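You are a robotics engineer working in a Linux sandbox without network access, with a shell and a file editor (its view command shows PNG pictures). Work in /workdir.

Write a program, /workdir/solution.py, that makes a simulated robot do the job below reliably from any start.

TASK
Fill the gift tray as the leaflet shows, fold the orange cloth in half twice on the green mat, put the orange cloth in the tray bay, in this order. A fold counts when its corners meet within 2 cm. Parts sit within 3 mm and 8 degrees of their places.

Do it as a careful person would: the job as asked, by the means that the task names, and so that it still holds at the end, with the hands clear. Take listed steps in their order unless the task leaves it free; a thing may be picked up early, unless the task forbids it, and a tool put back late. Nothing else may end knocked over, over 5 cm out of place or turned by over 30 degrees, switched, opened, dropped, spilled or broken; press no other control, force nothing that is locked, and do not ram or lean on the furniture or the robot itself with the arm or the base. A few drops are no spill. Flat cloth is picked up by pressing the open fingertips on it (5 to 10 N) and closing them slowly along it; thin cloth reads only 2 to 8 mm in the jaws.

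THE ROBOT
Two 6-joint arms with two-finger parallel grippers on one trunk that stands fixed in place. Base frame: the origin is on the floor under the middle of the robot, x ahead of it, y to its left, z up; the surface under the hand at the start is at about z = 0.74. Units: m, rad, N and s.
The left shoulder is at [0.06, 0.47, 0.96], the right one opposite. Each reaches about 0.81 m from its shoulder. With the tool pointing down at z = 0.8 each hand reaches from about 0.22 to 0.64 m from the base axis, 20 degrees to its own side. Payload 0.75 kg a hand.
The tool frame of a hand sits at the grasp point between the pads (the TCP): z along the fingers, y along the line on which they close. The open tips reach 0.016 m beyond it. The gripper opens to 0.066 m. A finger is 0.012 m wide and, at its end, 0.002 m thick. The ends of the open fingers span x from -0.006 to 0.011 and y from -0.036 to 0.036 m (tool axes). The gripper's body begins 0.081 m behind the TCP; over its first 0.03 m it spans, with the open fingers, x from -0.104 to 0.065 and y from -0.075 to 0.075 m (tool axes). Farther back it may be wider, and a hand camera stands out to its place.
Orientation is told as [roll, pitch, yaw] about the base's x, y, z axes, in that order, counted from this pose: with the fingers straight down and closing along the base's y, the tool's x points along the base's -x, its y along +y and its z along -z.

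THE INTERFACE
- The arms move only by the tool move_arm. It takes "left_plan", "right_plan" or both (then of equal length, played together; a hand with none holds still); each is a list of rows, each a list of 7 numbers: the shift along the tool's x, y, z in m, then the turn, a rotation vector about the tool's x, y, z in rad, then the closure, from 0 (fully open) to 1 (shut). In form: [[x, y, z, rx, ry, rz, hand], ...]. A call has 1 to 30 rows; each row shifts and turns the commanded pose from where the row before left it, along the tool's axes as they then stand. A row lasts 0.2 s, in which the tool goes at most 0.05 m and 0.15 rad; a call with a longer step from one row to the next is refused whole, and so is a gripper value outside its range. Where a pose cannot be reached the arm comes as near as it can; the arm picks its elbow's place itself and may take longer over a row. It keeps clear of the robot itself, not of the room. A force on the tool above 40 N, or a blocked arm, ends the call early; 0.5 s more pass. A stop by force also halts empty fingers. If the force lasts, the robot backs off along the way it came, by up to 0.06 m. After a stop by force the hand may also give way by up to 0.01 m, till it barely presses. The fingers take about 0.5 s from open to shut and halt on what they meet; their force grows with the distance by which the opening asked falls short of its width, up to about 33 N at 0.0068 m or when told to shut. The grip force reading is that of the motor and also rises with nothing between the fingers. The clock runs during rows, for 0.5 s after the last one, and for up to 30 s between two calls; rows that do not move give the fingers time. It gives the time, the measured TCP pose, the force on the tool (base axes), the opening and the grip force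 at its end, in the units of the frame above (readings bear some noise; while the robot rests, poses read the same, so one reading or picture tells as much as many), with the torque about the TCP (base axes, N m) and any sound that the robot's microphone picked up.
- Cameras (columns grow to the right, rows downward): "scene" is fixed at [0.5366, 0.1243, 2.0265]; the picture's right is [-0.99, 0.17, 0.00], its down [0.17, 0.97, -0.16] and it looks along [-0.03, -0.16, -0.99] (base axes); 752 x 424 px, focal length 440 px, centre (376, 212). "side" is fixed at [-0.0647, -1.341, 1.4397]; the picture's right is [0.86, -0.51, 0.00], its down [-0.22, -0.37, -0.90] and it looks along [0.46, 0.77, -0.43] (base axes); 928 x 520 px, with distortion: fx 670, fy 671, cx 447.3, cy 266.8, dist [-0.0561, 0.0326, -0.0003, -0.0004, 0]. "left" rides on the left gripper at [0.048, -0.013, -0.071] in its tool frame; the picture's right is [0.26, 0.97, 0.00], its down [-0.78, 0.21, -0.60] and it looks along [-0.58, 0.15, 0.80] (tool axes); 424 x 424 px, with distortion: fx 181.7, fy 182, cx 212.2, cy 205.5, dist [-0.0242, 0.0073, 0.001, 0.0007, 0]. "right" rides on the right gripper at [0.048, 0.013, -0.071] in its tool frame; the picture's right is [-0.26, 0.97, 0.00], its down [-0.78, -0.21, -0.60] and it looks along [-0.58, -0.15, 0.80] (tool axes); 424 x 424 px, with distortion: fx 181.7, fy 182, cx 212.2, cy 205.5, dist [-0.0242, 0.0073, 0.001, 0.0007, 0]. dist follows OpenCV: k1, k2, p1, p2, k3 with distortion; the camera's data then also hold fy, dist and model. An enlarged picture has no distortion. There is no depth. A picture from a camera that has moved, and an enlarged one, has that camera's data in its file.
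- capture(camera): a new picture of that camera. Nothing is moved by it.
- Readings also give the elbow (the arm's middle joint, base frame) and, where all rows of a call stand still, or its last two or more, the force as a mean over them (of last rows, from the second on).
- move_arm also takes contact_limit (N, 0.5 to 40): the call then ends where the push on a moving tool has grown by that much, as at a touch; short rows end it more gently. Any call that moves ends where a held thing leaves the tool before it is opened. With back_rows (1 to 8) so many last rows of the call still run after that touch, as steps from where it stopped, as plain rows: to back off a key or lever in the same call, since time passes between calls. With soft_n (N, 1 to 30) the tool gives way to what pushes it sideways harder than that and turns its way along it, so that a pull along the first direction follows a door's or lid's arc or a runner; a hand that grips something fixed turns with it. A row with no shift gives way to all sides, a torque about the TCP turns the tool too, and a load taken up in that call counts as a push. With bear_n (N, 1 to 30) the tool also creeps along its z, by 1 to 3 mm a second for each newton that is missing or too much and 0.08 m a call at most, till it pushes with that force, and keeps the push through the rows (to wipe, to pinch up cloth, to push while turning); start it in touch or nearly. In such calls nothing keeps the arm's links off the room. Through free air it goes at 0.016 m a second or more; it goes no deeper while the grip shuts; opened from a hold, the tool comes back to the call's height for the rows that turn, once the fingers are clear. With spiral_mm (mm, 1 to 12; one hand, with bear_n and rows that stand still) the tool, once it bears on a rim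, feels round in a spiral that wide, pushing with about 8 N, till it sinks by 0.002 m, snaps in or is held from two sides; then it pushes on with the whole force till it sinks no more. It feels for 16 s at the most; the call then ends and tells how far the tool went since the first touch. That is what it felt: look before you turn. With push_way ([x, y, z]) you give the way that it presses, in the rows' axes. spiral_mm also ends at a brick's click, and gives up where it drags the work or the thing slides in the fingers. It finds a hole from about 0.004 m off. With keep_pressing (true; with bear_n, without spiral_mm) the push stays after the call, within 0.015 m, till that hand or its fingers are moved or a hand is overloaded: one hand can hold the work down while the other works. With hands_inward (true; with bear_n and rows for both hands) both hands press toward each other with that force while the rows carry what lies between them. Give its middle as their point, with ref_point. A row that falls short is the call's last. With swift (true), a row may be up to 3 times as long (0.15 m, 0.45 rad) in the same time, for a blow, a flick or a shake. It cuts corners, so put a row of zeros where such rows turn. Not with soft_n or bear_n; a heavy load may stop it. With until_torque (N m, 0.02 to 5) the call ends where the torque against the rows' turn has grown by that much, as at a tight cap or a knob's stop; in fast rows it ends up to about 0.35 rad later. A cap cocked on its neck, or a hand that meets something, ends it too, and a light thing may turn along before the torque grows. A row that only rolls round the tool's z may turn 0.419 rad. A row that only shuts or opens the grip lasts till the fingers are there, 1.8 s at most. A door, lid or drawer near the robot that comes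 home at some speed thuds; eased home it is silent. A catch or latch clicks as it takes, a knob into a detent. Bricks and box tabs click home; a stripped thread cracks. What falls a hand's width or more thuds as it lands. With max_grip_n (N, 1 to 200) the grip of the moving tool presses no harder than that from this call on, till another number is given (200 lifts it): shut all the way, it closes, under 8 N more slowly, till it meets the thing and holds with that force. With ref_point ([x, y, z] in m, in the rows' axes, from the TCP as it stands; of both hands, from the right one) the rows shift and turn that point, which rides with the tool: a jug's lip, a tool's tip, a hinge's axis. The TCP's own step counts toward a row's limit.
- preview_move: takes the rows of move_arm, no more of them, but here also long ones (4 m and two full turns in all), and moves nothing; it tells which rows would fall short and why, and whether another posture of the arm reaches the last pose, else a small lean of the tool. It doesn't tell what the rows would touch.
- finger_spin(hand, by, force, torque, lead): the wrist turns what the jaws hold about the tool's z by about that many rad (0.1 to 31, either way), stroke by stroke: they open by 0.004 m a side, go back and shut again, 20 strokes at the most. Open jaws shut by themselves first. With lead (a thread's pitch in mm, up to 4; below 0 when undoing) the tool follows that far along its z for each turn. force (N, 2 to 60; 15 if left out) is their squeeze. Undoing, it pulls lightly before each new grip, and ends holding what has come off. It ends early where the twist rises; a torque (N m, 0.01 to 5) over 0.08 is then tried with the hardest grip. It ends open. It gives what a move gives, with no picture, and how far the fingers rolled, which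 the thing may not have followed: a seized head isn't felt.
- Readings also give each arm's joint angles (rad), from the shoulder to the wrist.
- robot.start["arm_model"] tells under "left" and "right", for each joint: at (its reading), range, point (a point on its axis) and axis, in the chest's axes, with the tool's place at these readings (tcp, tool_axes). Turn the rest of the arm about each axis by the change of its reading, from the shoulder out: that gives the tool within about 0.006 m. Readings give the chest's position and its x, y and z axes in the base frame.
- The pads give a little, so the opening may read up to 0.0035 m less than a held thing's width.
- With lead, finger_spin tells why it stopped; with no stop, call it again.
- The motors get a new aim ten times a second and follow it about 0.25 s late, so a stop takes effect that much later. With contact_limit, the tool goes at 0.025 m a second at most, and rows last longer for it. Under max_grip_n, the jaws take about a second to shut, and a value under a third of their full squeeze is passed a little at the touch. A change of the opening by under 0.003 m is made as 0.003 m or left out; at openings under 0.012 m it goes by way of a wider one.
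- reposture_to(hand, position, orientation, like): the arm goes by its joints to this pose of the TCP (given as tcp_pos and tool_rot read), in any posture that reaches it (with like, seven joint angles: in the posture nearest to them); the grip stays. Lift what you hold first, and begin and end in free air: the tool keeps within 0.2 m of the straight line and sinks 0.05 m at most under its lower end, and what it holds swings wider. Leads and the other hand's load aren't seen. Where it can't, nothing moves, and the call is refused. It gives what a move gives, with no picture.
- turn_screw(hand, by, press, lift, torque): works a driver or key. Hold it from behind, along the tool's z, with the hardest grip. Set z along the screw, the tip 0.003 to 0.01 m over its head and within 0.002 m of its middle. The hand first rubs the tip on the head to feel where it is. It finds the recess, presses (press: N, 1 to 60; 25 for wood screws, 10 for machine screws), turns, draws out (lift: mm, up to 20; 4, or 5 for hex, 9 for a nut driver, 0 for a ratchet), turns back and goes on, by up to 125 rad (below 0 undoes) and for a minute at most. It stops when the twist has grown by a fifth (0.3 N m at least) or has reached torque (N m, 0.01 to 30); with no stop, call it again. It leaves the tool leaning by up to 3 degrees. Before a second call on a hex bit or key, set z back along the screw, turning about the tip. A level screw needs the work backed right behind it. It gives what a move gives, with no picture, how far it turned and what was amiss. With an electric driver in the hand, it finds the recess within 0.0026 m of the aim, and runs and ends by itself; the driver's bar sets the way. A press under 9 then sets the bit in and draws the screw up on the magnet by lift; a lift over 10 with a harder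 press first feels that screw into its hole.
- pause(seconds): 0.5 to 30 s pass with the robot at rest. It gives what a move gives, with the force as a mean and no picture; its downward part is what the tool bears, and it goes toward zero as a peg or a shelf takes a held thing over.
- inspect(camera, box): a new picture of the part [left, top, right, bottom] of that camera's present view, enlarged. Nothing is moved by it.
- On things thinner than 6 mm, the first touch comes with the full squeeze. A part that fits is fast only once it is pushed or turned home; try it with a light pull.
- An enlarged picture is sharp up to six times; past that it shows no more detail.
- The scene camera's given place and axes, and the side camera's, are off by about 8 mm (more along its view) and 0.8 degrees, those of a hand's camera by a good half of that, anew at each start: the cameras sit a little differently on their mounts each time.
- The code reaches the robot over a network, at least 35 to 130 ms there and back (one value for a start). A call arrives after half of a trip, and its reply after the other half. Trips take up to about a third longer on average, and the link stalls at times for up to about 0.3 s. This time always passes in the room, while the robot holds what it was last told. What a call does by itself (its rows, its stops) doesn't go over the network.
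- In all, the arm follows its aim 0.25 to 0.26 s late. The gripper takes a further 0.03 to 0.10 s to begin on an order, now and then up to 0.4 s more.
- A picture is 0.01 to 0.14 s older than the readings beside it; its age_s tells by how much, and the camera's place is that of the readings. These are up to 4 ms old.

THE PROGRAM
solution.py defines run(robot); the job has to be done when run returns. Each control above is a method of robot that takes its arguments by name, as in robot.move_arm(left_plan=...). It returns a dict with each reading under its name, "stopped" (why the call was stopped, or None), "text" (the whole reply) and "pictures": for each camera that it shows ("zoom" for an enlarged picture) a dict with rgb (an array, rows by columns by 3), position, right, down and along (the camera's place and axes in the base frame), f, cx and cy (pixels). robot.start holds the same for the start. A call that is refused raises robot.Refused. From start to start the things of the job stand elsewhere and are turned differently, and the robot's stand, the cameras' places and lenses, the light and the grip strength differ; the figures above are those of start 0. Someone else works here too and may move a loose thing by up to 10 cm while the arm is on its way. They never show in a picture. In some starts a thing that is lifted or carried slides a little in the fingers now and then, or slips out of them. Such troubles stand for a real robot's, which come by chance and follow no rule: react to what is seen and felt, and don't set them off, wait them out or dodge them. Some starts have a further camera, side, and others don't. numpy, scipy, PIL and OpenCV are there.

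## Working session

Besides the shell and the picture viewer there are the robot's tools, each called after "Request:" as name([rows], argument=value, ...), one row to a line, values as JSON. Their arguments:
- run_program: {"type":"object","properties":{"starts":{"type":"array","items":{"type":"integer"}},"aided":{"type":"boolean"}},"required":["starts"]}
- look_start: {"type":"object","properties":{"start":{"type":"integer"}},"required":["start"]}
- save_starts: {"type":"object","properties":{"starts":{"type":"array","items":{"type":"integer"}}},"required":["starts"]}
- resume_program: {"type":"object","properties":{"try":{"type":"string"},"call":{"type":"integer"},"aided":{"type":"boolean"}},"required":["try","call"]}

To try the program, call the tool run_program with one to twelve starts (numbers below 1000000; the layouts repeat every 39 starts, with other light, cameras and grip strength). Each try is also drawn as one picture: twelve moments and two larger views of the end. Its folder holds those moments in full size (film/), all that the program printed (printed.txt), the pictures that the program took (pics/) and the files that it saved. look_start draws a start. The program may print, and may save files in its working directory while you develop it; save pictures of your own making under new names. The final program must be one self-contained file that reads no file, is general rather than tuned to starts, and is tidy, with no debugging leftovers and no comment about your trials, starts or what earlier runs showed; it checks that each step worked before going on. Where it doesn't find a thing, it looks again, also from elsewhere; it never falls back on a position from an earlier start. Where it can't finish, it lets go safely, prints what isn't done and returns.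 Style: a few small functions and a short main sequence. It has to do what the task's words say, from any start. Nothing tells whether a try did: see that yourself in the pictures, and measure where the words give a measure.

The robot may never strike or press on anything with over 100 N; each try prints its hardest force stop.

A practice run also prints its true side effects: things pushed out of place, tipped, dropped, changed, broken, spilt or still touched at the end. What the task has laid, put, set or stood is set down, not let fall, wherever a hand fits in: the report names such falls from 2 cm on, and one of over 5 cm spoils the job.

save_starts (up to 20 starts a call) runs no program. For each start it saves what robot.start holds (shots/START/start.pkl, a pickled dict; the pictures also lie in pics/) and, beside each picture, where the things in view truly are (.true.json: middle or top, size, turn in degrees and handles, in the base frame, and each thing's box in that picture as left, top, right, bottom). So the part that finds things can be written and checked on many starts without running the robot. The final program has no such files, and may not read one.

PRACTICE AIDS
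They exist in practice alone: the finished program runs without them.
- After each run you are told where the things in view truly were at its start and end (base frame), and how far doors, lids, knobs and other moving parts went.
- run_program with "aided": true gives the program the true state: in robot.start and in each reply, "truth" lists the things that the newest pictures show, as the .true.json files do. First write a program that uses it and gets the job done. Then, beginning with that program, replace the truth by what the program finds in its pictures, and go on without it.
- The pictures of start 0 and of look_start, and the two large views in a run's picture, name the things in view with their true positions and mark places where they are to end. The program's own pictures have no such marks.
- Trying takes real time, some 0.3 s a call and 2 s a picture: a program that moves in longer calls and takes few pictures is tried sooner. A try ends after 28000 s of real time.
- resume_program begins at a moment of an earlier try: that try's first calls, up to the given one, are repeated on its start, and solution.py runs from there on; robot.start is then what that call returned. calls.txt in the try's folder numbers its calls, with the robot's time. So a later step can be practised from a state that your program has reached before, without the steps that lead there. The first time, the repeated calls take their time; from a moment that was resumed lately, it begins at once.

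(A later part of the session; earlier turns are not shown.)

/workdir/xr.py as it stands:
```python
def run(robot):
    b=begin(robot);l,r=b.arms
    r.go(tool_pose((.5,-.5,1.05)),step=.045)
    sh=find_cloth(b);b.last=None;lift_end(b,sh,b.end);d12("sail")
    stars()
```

```bash
cd /workdir; ls; wc -l src/*.py; cat mk.sh; cat rs.sh
```

```text
__pycache__
an1.py
an2.py
an3.py
base.py
dbg.py
dev.py
fit1.py
fit2.py
fs.py
last.py
lg.sh
mk.sh
mk2.sh
off.py
old
pics
rs.sh
runs
sh.py
shots
solution.py
sp.py
src
stack.py
start0
t1.py
tmp
tools_sheet.py
w1.py
w2.py
w3.py
w4.py
w5.py
w6.py
w7.py
w8.py
w9.py
x1.py
x10r.py
x11r.py
x12r.py
x13r.py
x14r.py
x15r.py
x16r.py
x17r.py
x18.py
x18r.py
x19r.py
x2.py
x20.py
x20r.py
x21.py
x21r.py
x22.py
x23.py
x24.py
x25.py
x26.py
x27.py
x28.py
x29.py
x2r.py
x3r.py
x4r.py
x5r.py
x6r.py
x7r.py
x8.py
x8r.py
x9r.py
xbase.py
xr.py
y1.py
y2.py
y3.py
y4.py
y5.py
y6.py
y7.py
y8.py
y9.py
z1.py
z2.py
z3.py
z4.py
z5.py
z6.py
  467 src/a_geom.py
  206 src/b_arm.py
   96 src/c_chart.py
  100 src/d_bench.py
  216 src/e_parts.py
  294 src/f_cloth.py
 1379 total
#!/bin/bash
# usage: [CP=runs/NNN_startS/cp_N.pkl] ./mk.sh files...   (debug build)
cat src/[a-y]_*.py dbg.py "$@" > solution.py
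[ -n "$CP" ] && python3 -c "import zlib,base64;print('CP=',repr(base64.b64encode(zlib.compress(open('$CP','rb').read()))))" >> solution.py
python3 -m py_compile solution.py
#!/bin/bash
# usage: ./rs.sh runs/NNN_startS/cp_N.pkl 'python statements' [extra files]
printf 'def run(robot):\n    b=begin(robot);l,r=b.arms\n    %s\n' "$2" > xr.py
CP=$1 ./mk.sh "${@:3}" xr.py
```

```bash
cd /workdir; cat src/a_geom.py
```

```text
import cv2
import numpy as np
from scipy.ndimage import gaussian_filter, map_coordinates
from scipy.optimize import linear_sum_assignment
from scipy.spatial.transform import Rotation

TABLE = 0.74
UP = np.array([0.0, 0.0, 1.0])
MM = 0.001
DEG = np.pi / 180

# Half length, half width, wall, rim height and floor height of the tray.
TRAY_X, TRAY_Y, WALL, RIM, FLOOR = 0.153, 0.122, 0.006, 0.024, 0.005
CLOTH = 0.34
BAY_X, BLOCK_X, WELL_X, WELL_FLOOR = -0.031, 0.085, 0.116, 0.012
# The leaflet's row of wells from left to right: (y on the tray, radius).
WELLS = {"stand": (0.094, 0.0147), "blue jar": (0.053, 0.0197), "bell": (0.0023, 0.0227),
         "green jar": (-0.046, 0.0197), "candlestick": (-0.092, 0.0177)}

# For each part that goes into another: which one, and how high in it its foot rests.
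SOCKETS = {"stick": ("stand", 0.022), "candle": ("candlestick", 0.0295)}

# Profiles of the turned parts as (radius, height) in mm.
JAR = [(16.2, 0), (18, 1.8), (18, 32), (16.5, 37.5), (12, 42), (2.6, 44.5), (4.3, 47), (1.7, 51)]
PROFILES = {
    "stand": [(11.2, 0), (13, 2), (13, 30), (11.3, 34)],
    "blue jar": JAR,
    "green jar": JAR,
    "bell": [(20, 0), (21, 1), (21, 2.5), (19, 6.5), (17.3, 14), (14.5, 29), (12, 34), (5.6, 38.5),
             (6.7, 50), (6.7, 74), (4, 79)],
    "candlestick": [(15, 0), (16, 1), (16, 3.5), (5.6, 9), (5.6, 22), (13, 27), (13, 43), (14, 45), (14, 46)],
    "candle": [(9, 0), (10, 1), (10, 45.5), (1.5, 51)],
    "stick": [(5, 0), (6, 1), (6, 30), (3, 36)],
}


# ---------------------------------------------------------------- poses

def pose(position=(0, 0, 0), rotvec=(0, 0, 0)):
    T = np.eye(4)
    T[:3, :3] = cv2.Rodrigues(np.array(rotvec, float))[0]
    T[:3, 3] = position
    return T


def nudge(v):
    """The pose of a six-vector: a shift and a rotation vector."""
    return pose(v[:3], v[3:])


def six(T):
    return np.r_[T[:3, 3], Rotation.from_matrix(T[:3, :3]).as_rotvec()]


def inv(T):
    out = np.eye(4)
    out[:3, :3] = T[:3, :3].T
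    out[:3, 3] = -T[:3, 3] @ T[:3, :3]
    return out


def carry(T, points):
    return np.asarray(points) @ T[:3, :3].T + T[:3, 3]


def unit(v):
    return v / np.maximum(np.linalg.norm(v, axis=-1, keepdims=True), 1e-12)


def tool_pose(position, yaw=0.0, tilt=0.0, roll=0.0):
    """Fingers down, the camera's side facing away from yaw, the tips leaning toward yaw by tilt."""
    T = np.eye(4)
    T[:3, :3] = Rotation.from_euler("xyz", [roll, -tilt, yaw]).as_matrix() @ np.diag([-1.0, 1, -1])
    T[:3, 3] = position
    return T


TIP = pose((0.0035, 0, 0.017))


def tip_pose(position, yaw=0.0, tilt=0.0, roll=0.0):
    """The tool's pose with the middle between its fingertips at position."""
    return tool_pose(position, yaw, tilt, roll) @ inv(TIP)


def stance(T):
    """The fingertips' position, yaw, tilt and roll of a tool pose."""
    roll, pitch, yaw = Rotation.from_matrix(T[:3, :3] * (-1, 1, -1)).as_euler("xyz")
    return np.r_[(T @ TIP)[:3, 3], yaw, -pitch, roll]


def shifted(T, by):
    return pose(by) @ T


def circle(radius, z, n=48):
    a = np.linspace(0, 2 * np.pi, n + 1)
    return np.c_[radius * np.cos(a), radius * np.sin(a), np.full(n + 1, z)]


# ---------------------------------------------------------------- pictures

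class View:
    """One picture with its lens; stated is the camera's pose as the robot tells it."""

    def __init__(self, picture):
        self.rgb = np.asarray(picture["rgb"])
        self.size = np.array(self.rgb.shape[1::-1])
        self.focal = np.array([picture["f"], picture.get("fy", picture["f"])])
        self.centre = np.array([picture["cx"], picture["cy"]])
        self.dist = np.array(picture.get("dist", np.zeros(5)), float)
        self.stated = pose(picture["position"])
        axes = np.column_stack([picture[k] for k in ("right", "down", "along")])
        self.stated[:3, :3] = Rotation.from_matrix(axes).as_matrix()
        self.smooth = cv2.GaussianBlur(self.rgb.astype(np.float32), (0, 0), 0.7)

    def project(self, points):
        """Pixels of points in the camera's frame."""
        xy = np.clip(points[..., :2] / np.maximum(points[..., 2:], 1e-3), -3, 3)
        x, y = xy[..., 0], xy[..., 1]
        k1, k2, p1, p2, k3 = self.dist
        r = x * x + y * y
        bent = xy * (1 + r * (k1 + r * (k2 + r * k3)))[..., None]
        bent += np.stack([2 * p1 * x * y + p2 * (r + 2 * x * x), p1 * (r + 2 * y * y) + 2 * p2 * x * y], -1)
        return self.centre + self.focal * bent

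    def shows(self, pixels, margin=2):
        return ((pixels > margin) & (pixels < self.size - margin)).all(-1)

    def colours(self, pixels):
        at = [pixels[..., 1] - 0.5, pixels[..., 0] - 0.5]
        return np.stack([map_coordinates(self.smooth[..., c], at, order=1, mode="nearest") for c in range(3)], -1)

    def edge_profiles(self, pixels, normals, contrast, offsets):
        """Along each normal: how surely the wanted kind of edge is there (0 to 1), and how steep it is."""
        line = pixels[:, None] + offsets[None, :, None] * normals[:, None]
        inner, outer = self.colours(line - normals[:, None]), self.colours(line + normals[:, None])
        change = np.log(inner + 12) - np.log(outer + 12)
        light = change.mean(-1)
        any_hue = np.sqrt(((change - light[..., None]) ** 2).sum(-1) * 2 + 0.05 * light ** 2)
        strength = np.where(contrast.any(1)[:, None], (change * contrast[:, None]).sum(-1), any_hue)
        sure = np.clip((strength - 0.05) / 0.17, 0, 1) * self.shows(line)
        return sure, np.linalg.norm(inner - outer, axis=-1)


def is_black(rgb):
    return (rgb.max(-1) < 70) & (np.ptp(rgb, axis=-1) < 16)


# ---------------------------------------------------------------- models of what is seen

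# How the log colour falls across an edge, from its left to its right as seen from outside the body.
ANY, WARM, PALE, DARK, HOLLOW = (0, 0, 0), (1, -1, 0), (-1, 1, 0), (-0.3, -0.3, -0.3), (-1.6, 0, 0)


def chain(points, contrast):
    """Rows (start, end, contrast) for the edges along a line of points."""
    points = np.asarray(points, float)
    return np.c_[points[:-1], points[1:], np.tile(contrast, (len(points) - 1, 1))]


def ray_points(eye, points, axis, levels):
    """Where the rays from eye through the points cross the levels, and how far along that is."""
    way = points - eye
    t = (levels[None] - eye[axis]) / np.where(abs(way[:, axis]) < 1e-9, 1e-9, way[:, axis])[:, None]
    return eye + t[..., None] * way[:, None], t


class Part:
    """A turned part on the table, or riding on a carrier: the fingers, the tray or another part."""

    def __init__(self, name):
        self.name, self.keys, self.carrier, self.seat = name, [name], None, None
        self.radii, self.heights = np.array(PROFILES[name], float).T * MM
        self.radius, self.height = self.radii.max(), self.heights[-1]
        self.levels = np.unique(np.r_[self.heights, np.arange(0, self.height, 0.002)])

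    def put(self, belief, carrier, seat, sigma):
        self.carrier, self.seat = carrier, seat
        self.keys = [self.name] + (carrier.keys if carrier else [])
        belief.reset(self.name, 0, sigma)

    def pose(self, state):
        own = self.seat @ nudge(np.r_[state[self.name], 0])
        return self.carrier.pose(state) @ own if self.carrier else own

    def edges(self, eye):
        rows = [chain(circle(r, z), ANY) for r, z in zip(self.radii, self.heights)]
        heading, away = np.arctan2(eye[1], eye[0]), max(np.hypot(*eye[:2]), 1e-6)
        for i, slope in enumerate(np.diff(self.radii) / np.diff(self.heights)):
            grazing = (self.radii[i] + slope * (eye[2] - self.heights[i])) / away
            for a in (heading + np.arccos(grazing) * np.array([-1, 1]) if abs(grazing) < 1 else []):
                r, z = self.radii[i:i + 2], self.heights[i:i + 2]
                rows.append(chain(np.c_[r * np.cos(a), r * np.sin(a), z], ANY))
        rows = np.vstack(rows)
        return rows[~self.hides(eye, (rows[:, :3] + rows[:, 3:6]) / 2, -0.15 * MM, np.inf)]

    def hides(self, eye, points, margin=0.001, reach=1.0):
        at, t = ray_points(eye, points, 2, self.levels)
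        inside = np.hypot(at[..., 0], at[..., 1]) < np.interp(self.levels, self.heights, self.radii) + margin
        return (inside & (t > 0) & (t < reach)).any(1)


class Tray:
    keys = ["tray"]

    def pose(self, state):
        x, y, yaw = state["tray"]
        return pose((x, y, TABLE), UP * yaw)

    def edges(self, eye):
        rows = [chain(circle(r, RIM) + (WELL_X, y, 0), HOLLOW) for y, r in WELLS.values()]
        for out in np.array([(1.0, 0, 0), (0, 1, 0), (-1, 0, 0), (0, -1, 0)]):
            along = np.cross(UP, out)
            half, length = abs(out) @ (TRAY_X, TRAY_Y, 0), abs(along) @ (TRAY_X, TRAY_Y, 0)
            line = np.linspace(-1, 1, 31)[:, None] * along * (length - 0.012)
            outer, inner = line + out * half, line[::-1] + out * (half - WALL)
            outer[:, 2] = RIM if eye @ out < half else 0
            inner[:, 2] = np.where((eye @ out > half - WALL) | (inner[:, 0] > BLOCK_X), RIM, FLOOR)
            rows += [chain(outer, WARM), chain(inner, PALE)]
        rows = np.vstack(rows)
        low = (rows[:, 2] == FLOOR) | (rows[:, 5] == FLOOR)
        crossing = ray_points(eye, rows[:, :3], 2, np.array([RIM]))[0][:, 0]
        in_bay = (abs(crossing[:, :2] - (BAY_X, 0)) < TRAY_Y - WALL).all(1)
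        return rows[~low | (in_bay & (rows[:, 2] == rows[:, 5]))]

    def hides(self, eye, points):
        at = ray_points(eye, points, 2, np.array([RIM]))[0][:, 0]
        return (points[:, 2] < RIM + MM) & (abs(at[:, :2]) < (TRAY_X + MM, TRAY_Y + MM)).all(1)


class Oblong:
    """A flat rectangle on the table, with the numbers x, y, yaw and its two half sides."""
    CORNERS = np.array([(-1.0, 1, 0), (-1, -1, 0), (1, -1, 0), (1, 1, 0)])

    def __init__(self, name, contrast, height):
        self.keys, self.height = [name], height
        self.rows = np.vstack([chain(np.linspace(a, b, 40), contrast)
                               for a, b in zip(self.CORNERS, np.roll(self.CORNERS, -1, 0))])

    def pose(self, state):
        x, y, yaw, a, b = state[self.keys[0]]
        return pose((x, y, TABLE + self.height), UP * yaw) @ np.diag([a, b, 1, 1])

    def edges(self, eye):
        return self.rows


class Sheet:
    """The cloth's outline: a ring of points, with the numbers x, y, yaw and how far each point is off its place."""

    def __init__(self, belief, place, ring, sigma, play):
        self.name, self.ring = f"cloth of {len(ring)}", np.array(ring, float)
        belief.reset(self.name, np.r_[place, np.zeros(self.ring.size)], np.r_[sigma, np.full(self.ring.size, play)])
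        self.hems = [Hem(self, i) for i in range(len(ring))]

    def points(self, state):
        x, y, yaw, *off = state[self.name]
        flat = self.ring + np.reshape(off, (-1, 2))
        return carry(pose((x, y, TABLE), UP * yaw), np.c_[flat, np.zeros(len(flat))])


class Hem:
    """The cloth's edge from one point of its outline to the next."""
    ROWS = chain(np.linspace((0.04, 0, 0.002), (0.96, 0, 0.002), 16), WARM)

    def __init__(self, sheet, index):
        self.sheet, self.index, self.keys = sheet, index, [sheet.name]

    def pose(self, state):
        start, end = np.roll(self.sheet.points(state), -self.index, 0)[:2]
        T = pose(start)
        T[:3, 0] = end - start
        return T

    def edges(self, eye):
        return self.ROWS


def in_fingers(points, opening, margin):
    """Which points of the tool's frame lie within margin of a finger."""
    x, y, z = points[..., 0], abs(points[..., 1]) - opening / 2, points[..., 2]
    levels = [-0.081, -0.045, -0.028, -0.015, 0.0175]
    return ((z < 0.0175 + margin) & (z > -0.081)
            & (x > np.interp(z, levels, [-0.026, -0.023, -0.017, -0.0125, -0.0015]) - margin)
            & (x < np.interp(z, levels, [0.026, 0.025, 0.019, 0.015, 0.0085]) + margin)
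            & (y > np.interp(z, levels, [0.002, 0.005, 0.004, 0.003, 0.0]) - margin)
            & (y < np.interp(z, levels, [0.042, 0.042, 0.031, 0.015, 0.002]) + margin))


class Fingers:
    """The two fingers as the hand's own camera sees them."""
    keys = []
    OUTLINE = np.array([(15.1, 14.6, -15), (8.4, 0.65, 17.7), (-1.4, 0.1, 16.4), (-21.2, 5.5, -40)]) * MM

    def __init__(self, hand):
        self.hand = hand

    def pose(self, state):
        return self.hand.true(state)

    def edges(self, eye):
        line = self.OUTLINE + (0, self.hand.opening / 2, 0)
        return np.vstack([chain(line, DARK), chain(line[::-1] * (1, -1, 1), DARK)])

    def hides(self, eye, points):
        at, t = ray_points(eye, points, 2, np.arange(-0.064, 0.0185, 0.0015))
        lean = in_fingers(at, self.hand.opening, 0.0012) & (t > 0) & (t < 1)
        return lean.any(1) | (points[:, 2] < eye[2] + 0.01)


# ---------------------------------------------------------------- fitting models to pictures

class Belief(dict):
    """Named groups of numbers with their joint covariance, updated picture by picture."""

    def __init__(self):
        super().__init__()
        self.slots, self.cov = {}, np.zeros((0, 0))

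    def reset(self, name, mean, sigma):
        if name not in self.slots:
            self.slots[name] = len(self.cov) + np.arange(len(sigma))
            self.cov = np.pad(self.cov, (0, len(sigma)))
        slot = self.slots[name]
        self[name] = np.zeros(len(slot)) + mean
        self.cov[slot] = self.cov[:, slot] = 0
        self.cov[slot, slot] = np.square(sigma)

    def loosen(self, name, sigma):
        self.cov[self.slots[name], self.slots[name]] += np.square(sigma)

    def fade(self, name, kept, sigma):
        """Lets numbers drift back toward zero, with sigma as their spread when all is forgotten."""
        slot = self.slots[name]
        self[name] = self[name] * kept
        self.cov[slot] *= kept
        self.cov[:, slot] *= kept
        self.loosen(name, sigma * np.sqrt(1 - kept ** 2))

    def sigma(self, name):
        return np.sqrt(np.diag(self.cov)[self.slots[name]])

    def modes(self, names):
        """Columns by which all numbers move for independent unit errors in the named ones."""
        rows = np.concatenate([self.slots[n] for n in dict.fromkeys(names)])
        root = np.linalg.cholesky(self.cov[np.ix_(rows, rows)] + 1e-14 * np.eye(len(rows)))
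        return np.linalg.solve(root, self.cov[rows]).T

    def shifted(self, change):
        return {name: self[name] + change[slot] for name, slot in self.slots.items()}

    def measure(self, names, miss, sigma):
        """Learns that miss(state), which depends on the named numbers, is zero within sigma."""
        modes = self.modes(names)
        slopes = np.array([miss(self.shifted(1e-3 * mode)) - miss(self) for mode in modes.T]) / 1e-3
        shared, total = modes @ slopes, slopes @ slopes + sigma ** 2
        self.update(self.shifted(-shared * miss(self) / total))
        self.cov -= np.outer(shared, shared) / total


class Outline:
    """Points along the visible edges of some bodies, and how their pixels move with the modes."""

    def __init__(self, view, camera, bodies, covers, belief, modes, e):
        def placed(e):
            state = belief.shifted(modes @ e)
            to_camera = inv(camera.pose(state))
            return [to_camera @ b.pose(state) for b in bodies]

        state = belief.shifted(modes @ e)
        here = placed(e)
        others = np.array([placed(e + 1e-3 * step) for step in np.eye(len(e))])
        blocks = [(b, inv(b.pose(state)) @ camera.pose(state)) for b in covers]
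        columns = []
        for i, (body, T) in enumerate(zip(bodies, here)):
            points, tangents, contrast = self.sample(view, body.edges(inv(T)[:3, 3]), T)
            seen = view.shows(view.project(carry(T, points)), 4)
            for cover, to_cover in blocks:
                if cover is not body:
                    seen[seen] = ~cover.hides(to_cover[:3, 3], carry(to_cover @ T, points[seen]))
            points, tangents, contrast = points[seen], tangents[seen], contrast[seen]
            pixels = view.project(carry(T, points))
            along = unit(view.project(carry(T, points + 1e-5 * tangents)) - pixels)
            moved = view.project(np.einsum("kij,nj->nki", others[:, i, :3], np.c_[points, np.ones(len(points))]))
            columns.append((pixels, along[:, ::-1] * (-1, 1), contrast, (moved - pixels[:, None]) / 1e-3,
                            np.full(len(points), i)))
        self.pixels, self.normals, self.contrast, motion, self.owner = map(np.concatenate, zip(*columns))
        self.slopes = np.einsum("nki,ni->nk", motion, self.normals)
        self.counts = np.bincount(self.owner, minlength=len(bodies))

    @staticmethod
    def sample(view, rows, T):
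        ends = carry(T, rows[:, :6].reshape(-1, 2, 3))
        pixels = view.project(ends)
        useful = (ends[..., 2] > 0.01).all(1) & view.shows(pixels, -view.size.min() / 2).any(1)
        rows, lengths = rows[useful], np.linalg.norm(pixels[useful, 1] - pixels[useful, 0], axis=1)
        total = np.r_[0, np.cumsum(lengths)]
        at = np.interp(np.arange(1, total[-1], max(2.5, total[-1] / 400)), total, np.arange(len(total)))
        rows, way = rows[at.astype(int)], rows[at.astype(int), 3:6] - rows[at.astype(int), :3]
        return rows[:, :3] + (at % 1)[:, None] * way, unit(way), rows[:, 6:]


def coarse_match(view, outline, e, spread, rng):
    """The best of many random tries round e, drawn ever closer. Gives it and the spread left."""
    reach = int(np.clip(3.5 * np.sqrt((outline.slopes ** 2).sum(1).max()) * spread, 5, 70))
    sure, _ = view.edge_profiles(outline.pixels, outline.normals, outline.contrast, np.arange(-reach, reach + 1.0))
    weights = 1 / np.sqrt(outline.counts[outline.owner] + 30)
    sure = np.pad(sure * weights[:, None], ((0, 0), (1, 1)))
    best, root = np.zeros(len(e)), np.eye(len(e)) * spread
    for _ in range(6):
        tries = best + rng.standard_normal((1200, len(e))) @ root
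        blur = max(0.3 * np.sqrt(((outline.slopes @ root.T) ** 2).sum(1).mean()), 0.7)
        soft = gaussian_filter(sure, (0, blur), mode="constant") * np.sqrt(1 + (blur / 1.2) ** 2)
        columns = np.clip(np.rint(tries @ outline.slopes.T).astype(int) + reach + 1, 0, 2 * reach + 2)
        score = 3 * np.minimum(soft, weights[:, None])[np.arange(len(sure)), columns].sum(1)
        elite = tries[np.argsort(score - 0.5 * ((e + tries) ** 2).sum(1))[-60:]]
        best = elite.mean(0)
        root = np.linalg.cholesky(np.cov(elite.T) + 0.15 * root.T @ root).T
    return e + best


def fine_match(view, outline, e, reach):
    """One robust step toward the nearest edges. Gives e, its information, and which points lie on edges."""
    offsets = np.arange(-reach - 0.5, reach + 0.6, 0.5)
    sure, steep = view.edge_profiles(outline.pixels, outline.normals, outline.contrast, offsets)
    peak = np.zeros(steep.shape, bool)
    peak[:, 1:-1] = (steep[:, 1:-1] >= steep[:, :-2]) & (steep[:, 1:-1] > steep[:, 2:])
    merit = peak * sure * steep ** 0.5 * np.exp(-0.5 * (offsets / reach) ** 2)
    rows, k = np.arange(len(merit)), merit.argmax(1).clip(1, len(offsets) - 2)
    a, b, c = steep[rows, k - 1], steep[rows, k], steep[rows, k + 1]
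    found = offsets[k] + 0.25 * np.clip((a - c) / np.minimum(a - 2 * b + c, -1e-6), -1, 1)
    trust = (merit[rows, k] > 0) * sure[rows, k] / (0.6 ** 2 * (1 + outline.counts[outline.owner] / 25))
    step = np.zeros(len(e))
    for scale in np.geomspace(reach, max(0.6, reach / 4), 5):
        weighted = outline.slopes.T * trust / (1 + ((found - outline.slopes @ step) / scale) ** 2)
        information = np.eye(len(e)) + weighted @ outline.slopes
        step = np.linalg.solve(information, weighted @ found - e)
    return e + step, information, (trust > 0) & (sure[rows, k] > 0.3) & (abs(found - outline.slopes @ step) < 1.5)


class Fit:
    """Matches bodies to a view. support tells the share of each outline that lies on edges; keep() adopts it."""

    def __init__(self, belief, view, camera, bodies, covers=(), search=1.0):
        self.belief, self.modes = belief, belief.modes(camera.keys + [k for b in bodies for k in b.keys])
        self.e, self.information = np.zeros(self.modes.shape[1]), np.eye(self.modes.shape[1])
        self.support, self.counts = dict.fromkeys(bodies, 0.0), dict.fromkeys(bodies, 0)
        rng = np.random.default_rng(0)
        for spread, reach in ((1.2 * search, 0), (0.4 * search, 0), (0, 5), (0, 3), (0, 2)):
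            self.outline = outline = Outline(view, camera, bodies, covers, belief, self.modes, self.e)
            if len(outline.pixels) < 8:
                return
            if reach:
                self.e, self.information, self.on_edge = fine_match(view, outline, self.e, reach)
            elif np.sqrt((outline.slopes ** 2).sum(1).mean()) * spread > 1.5:
                self.e = coarse_match(view, outline, self.e, spread, rng)
        hits = np.bincount(outline.owner, self.on_edge, len(bodies))
        counts = np.bincount(outline.owner, self.on_edge | ~is_black(view.colours(outline.pixels)), len(bodies))
        self.support, self.counts = dict(zip(bodies, hits / np.maximum(counts, 1))), dict(zip(bodies, counts))

    def state(self):
        return self.belief.shifted(self.modes @ self.e)

    def keep(self):
        self.belief.update(self.state())
        self.belief.cov -= self.modes @ (np.eye(len(self.e)) - np.linalg.inv(self.information)) @ self.modes.T
```

```bash
cd /workdir; cat src/b_arm.py
```

```text
# ---------------------------------------------------------------- arms

JOINTS = [0, 1, 3, 4, 5, 6]
# Half the way by which each joint's command can move before friction lets the joint follow.
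PLAY = np.array([0.15, 0.62, 0.42, 0.28, 0.3, 0.22]) * DEG
SAG = np.array([0.0012] * 3 + [0.3 * DEG] * 3)
JAWS, REACH = 0.066, 0.597


def between(start, goal, step=0.03, count=1):
    """Tool poses that take the fingertips straight to goal and ease into it. Only short turns pass the back."""
    a, b = stance(start), stance(goal)
    if np.linalg.norm(six(inv(start) @ goal)[3:]) < 80 * DEG:
        b[3] = np.unwrap([a[3], b[3]])[1]
    steps = max(np.linalg.norm((b - a)[:3]) / step, np.linalg.norm((b - a)[3:]) / 0.12)
    shares = np.linspace(0, 1, int(max(count, np.ceil(steps))) + 1)[1:]
    eased = np.r_[shares[:-1], 1 - shares[0] / 3, 1] if step > 0.02 else shares
    return [tip_pose(s[:3], *s[3:]) for s in a + eased[:, None] * (b - a)]


class Arm:
    """One arm with its hand and camera. Goals are true poses; the belief holds how the readings err."""

    def __init__(self, robot, belief, side):
        self.robot, self.belief, self.side = robot, belief, side
        model, chest = robot.start["arm_model"][side], np.array(robot.start["chest position"])
        self.rest, self.limits = np.array(model["at"])[JOINTS], np.array(model["range"])[JOINTS]
        self.pivots, self.axes = np.array(model["point"])[JOINTS] + chest, unit(np.array(model["axis"])[JOINTS])
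        self.home = pose(model["tcp"] + chest, Rotation.from_matrix(np.transpose(model["tool_axes"])).as_rotvec())
        self.shoulder = self.pivots[1]
        self.keys = [f"{side} {what}" for what in ("joints", "tool", "sag", "mount", "base")]
        belief.reset(self.keys[0], 0, np.array([1, 1, 1, 2.5, 2.5, 2.5]) * DEG)
        belief.reset(self.keys[1], 0, [0.002] * 3 + [0.4 * DEG] * 3)
        belief.reset(self.keys[2], 0, SAG)
        belief.reset(self.keys[3], 0, [0.005] * 3 + [0.4 * DEG] * 3)
        belief.reset(self.keys[4], 0, [0.004, 0.004, 0.003])
        self.fingers = Fingers(self)
        self.q, self.slack, self.closure = self.rest, np.zeros(6), 0.0
        self.read(robot.start)
        self.aim = self.q
        self.mount = inv(self.forward(self.q)[0]) @ View(robot.start["pictures"][side]).stated

    def forward(self, q):
        """The tool's pose and Jacobian at these joint angles."""
        T, pivots, axes = np.eye(4), [], []
        for pivot, axis, angle in zip(self.pivots, self.axes, q - self.rest):
            pivots.append(carry(T, pivot))
            axes.append(T[:3, :3] @ axis)
            turn = pose(rotvec=axis * angle)
            turn[:3, 3] = pivot - turn[:3, :3] @ pivot
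            T = T @ turn
        T = T @ self.home
        return T, np.hstack([np.cross(axes, T[:3, 3] - pivots), axes]).T

    def solve(self, goal, q):
        for _ in range(25):
            T, J = self.forward(q)
            miss = np.r_[goal[:3, 3] - T[:3, 3], cv2.Rodrigues(goal[:3, :3] @ T[:3, :3].T)[0].ravel()]
            if abs(miss).max() < 1e-5:
                break
            step = np.linalg.solve(J.T @ J + 1e-6 * np.eye(6), J.T @ miss)
            q = np.clip(q + step / max(1, abs(step).max() / 0.4), *self.limits.T)
        return q

    def comfortable(self, T):
        """Joint angles from which solve finds the elbow-up posture for T."""
        heading = np.arctan2(*(self.wrist(T) - self.shoulder)[1::-1])
        return np.array([heading, 0.45, 1.5, 0, 1.2, heading - stance(T)[3]])

    def wrist(self, T):
        return carry(T @ inv(self.home), self.pivots[4])

    def stretch(self, T):
        """How far the wrist is from the shoulder with the tool at T."""
        return np.linalg.norm(self.wrist(T) - self.shoulder)

    def true(self, state=None):
        joints, tool, sag, _, base = ((state or self.belief)[k] for k in self.keys)
        return shifted(self.forward(self.q + joints)[0] @ nudge(tool + sag), base)

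    def tip(self):
        return (self.true() @ TIP)[:3, 3]

    def pose(self, state):
        """Where the hand's camera truly is."""
        return self.true(state) @ self.mount @ nudge(state[self.keys[3]])

    def read(self, reply):
        roll, pitch, yaw = reply[f"{self.side}_tool_rot"]
        self.arrive(tool_pose(reply[f"{self.side}_tcp_pos"], yaw, -pitch, roll),
                    np.array(reply[f"{self.side}_joint angles"])[JOINTS])
        self.opening = reply[f"{self.side}_grip_width"]
        self.force = np.array(reply[f"{self.side}_contact_force"])

    def arrive(self, reading, near):
        before, self.q = self.q, self.solve(reading, near)
        self.belief.fade(self.keys[2], np.exp(-np.linalg.norm(self.q - before) / 0.7), SAG)
        return self.q - before

    def look(self, box=None):
        if box is None:
            view = View(self.robot.capture(camera=self.side)["pictures"][self.side])
        else:
            view = View(self.robot.inspect(camera=self.side, box=[int(v) for v in box])["pictures"]["zoom"])
        self.arrive(view.stated @ inv(self.mount), self.q)
        return view

    def rows(self, path, closures):
        """Rows that lead the true tool along the path, each joint's command ahead by its play."""
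        joints, tool, sag, _, base = (self.belief[k] for k in self.keys)
        q, aim, rows = self.q, self.forward(self.aim)[0], []
        bias = self.aim - self.q - self.slack
        for goal, closure in zip(path, np.broadcast_to(closures, len(path))):
            goal = shifted(goal, -base) @ inv(nudge(tool + sag))
            goal = shifted(goal, -max(self.stretch(goal) - REACH, 0) * unit(self.wrist(goal) - self.shoulder))
            before, q = q, self.solve(goal, q + joints) - joints
            self.slack = np.clip(self.slack + 6 * (q - before), -PLAY, PLAY)
            self.aim = q + bias + self.slack
            row = six(inv(aim) @ self.forward(self.aim)[0])
            row /= max(1, np.linalg.norm(row[:3]) / 0.049, np.linalg.norm(row[3:]) / 0.148)
            aim = aim @ nudge(row)
            rows.append([*map(float, row), float(closure)])
        self.aim, self.closure = self.solve(aim, self.aim), rows[-1][6]
        return rows

    def still(self, closures):
        """Rows that only work the jaws."""
        self.closure = float(closures[-1])
        return [[0.0] * 6 + [float(c)] for c in closures]

    def go(self, goal, closure=None, step=0.03, **options):
        return self.follow(between(self.true(), goal, step), closure, **options)

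    def follow(self, path, closure=None, **options):
        return play({self: self.rows(path, self.closure if closure is None else closure)}, **options)

    def feel_table(self, goal):
        """Sets a fingertip on the bare table at goal, and learns its height from that."""
        ends = [(x, y * self.opening / 2, 0.017) for x in (-0.0015, 0.0085) for y in (-1, 1)]
        self.go(shifted(goal, UP * (TABLE + 0.012 - carry(goal, ends)[:, 2].min())), step=0.015)
        play({self: self.still([self.closure] * 2)}, bear_n=1)
        log('* feel', self.side, mm([carry(self.true(), ends)[:, 2].min() - TABLE]), self.force)
        self.belief.measure(self.keys, lambda state: carry(self.true(state), ends)[:, 2].min() - TABLE, 0.001)

    def come_down(self, goal):
        """Backs off and comes down on the goal with a run-up in every joint, as they stick and jump from rest."""
        tip = (goal @ TIP)[:3, 3]
        out = unit((tip - self.shoulder) * (1, 1, 0))
        lean = (2.5 * np.cross(out, UP) + 1.5 * out) * DEG
        self.follow([pose(tip + UP * 0.01 * share, lean * share) @ pose(-tip) @ goal for share in (1, 1, 0.5, 0, 0, 0)])


def play(plans, **options):
    """Plays the rows of one or both arms. Tells whether all of them ran."""
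    arms = list(plans)
    for first in range(0, len(plans[arms[0]]), 30):
        reply = arms[0].robot.move_arm(**{f"{a.side}_plan": plans[a][first:first + 30] for a in arms}, **options)
        cut_short = bool(reply["stopped"]) or "out of reach" in reply["text"]
        for arm in arms:
            arm.read(reply)
            if cut_short or "bear_n" in options:
                arm.aim, arm.slack = arm.q, np.zeros(6)
        if cut_short:
            return False
    return True


def together(*ways, closure=None, step=0.03):
    """Takes arms along their ways in step with each other. Each way maps the arms to their next poses."""
    paths = {arm: [arm.true()] for arm in ways[0]}
    for way in ways:
        count = max(len(between(paths[arm][-1], way[arm], step)) for arm in paths)
        for arm, path in paths.items():
            path += between(path[-1], way[arm], step, count)
    return play({arm: arm.rows(path[1:], arm.closure if closure is None else closure) for arm, path in paths.items()})


def work_jaws(arms, opening, rows=3, **options):
    """Opens or shuts the jaws of arms at rest."""
    return play({arm: arm.still(np.linspace(arm.closure, 1 - opening / JAWS, rows + 1)[1:]) for arm in arms}, **options)


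class Overhead:
    """The fixed camera above the table."""
    keys = ["scene"]

    def __init__(self, robot, belief):
        self.robot, self.first = robot, View(robot.start["pictures"]["scene"])
        belief.reset("scene", 0, [0.008, 0.008, 0.016] + [0.8 * DEG] * 3)

    def pose(self, state):
        return self.first.stated @ nudge(state["scene"])

    def look(self, box=None):
        if box is None:
            return View(self.robot.capture(camera="scene")["pictures"]["scene"])
        return View(self.robot.inspect(camera="scene", box=[int(v) for v in box])["pictures"]["zoom"])


def box_round(view, camera, points, margin=4):
    """The part of the camera's view that holds these points."""
    pixels = view.project(carry(inv(camera), points))
    low = np.clip(pixels.min(0) - margin, 0, view.size - 24)
    return np.r_[low, np.clip(pixels.max(0) + margin, low + 24, view.size)]
```

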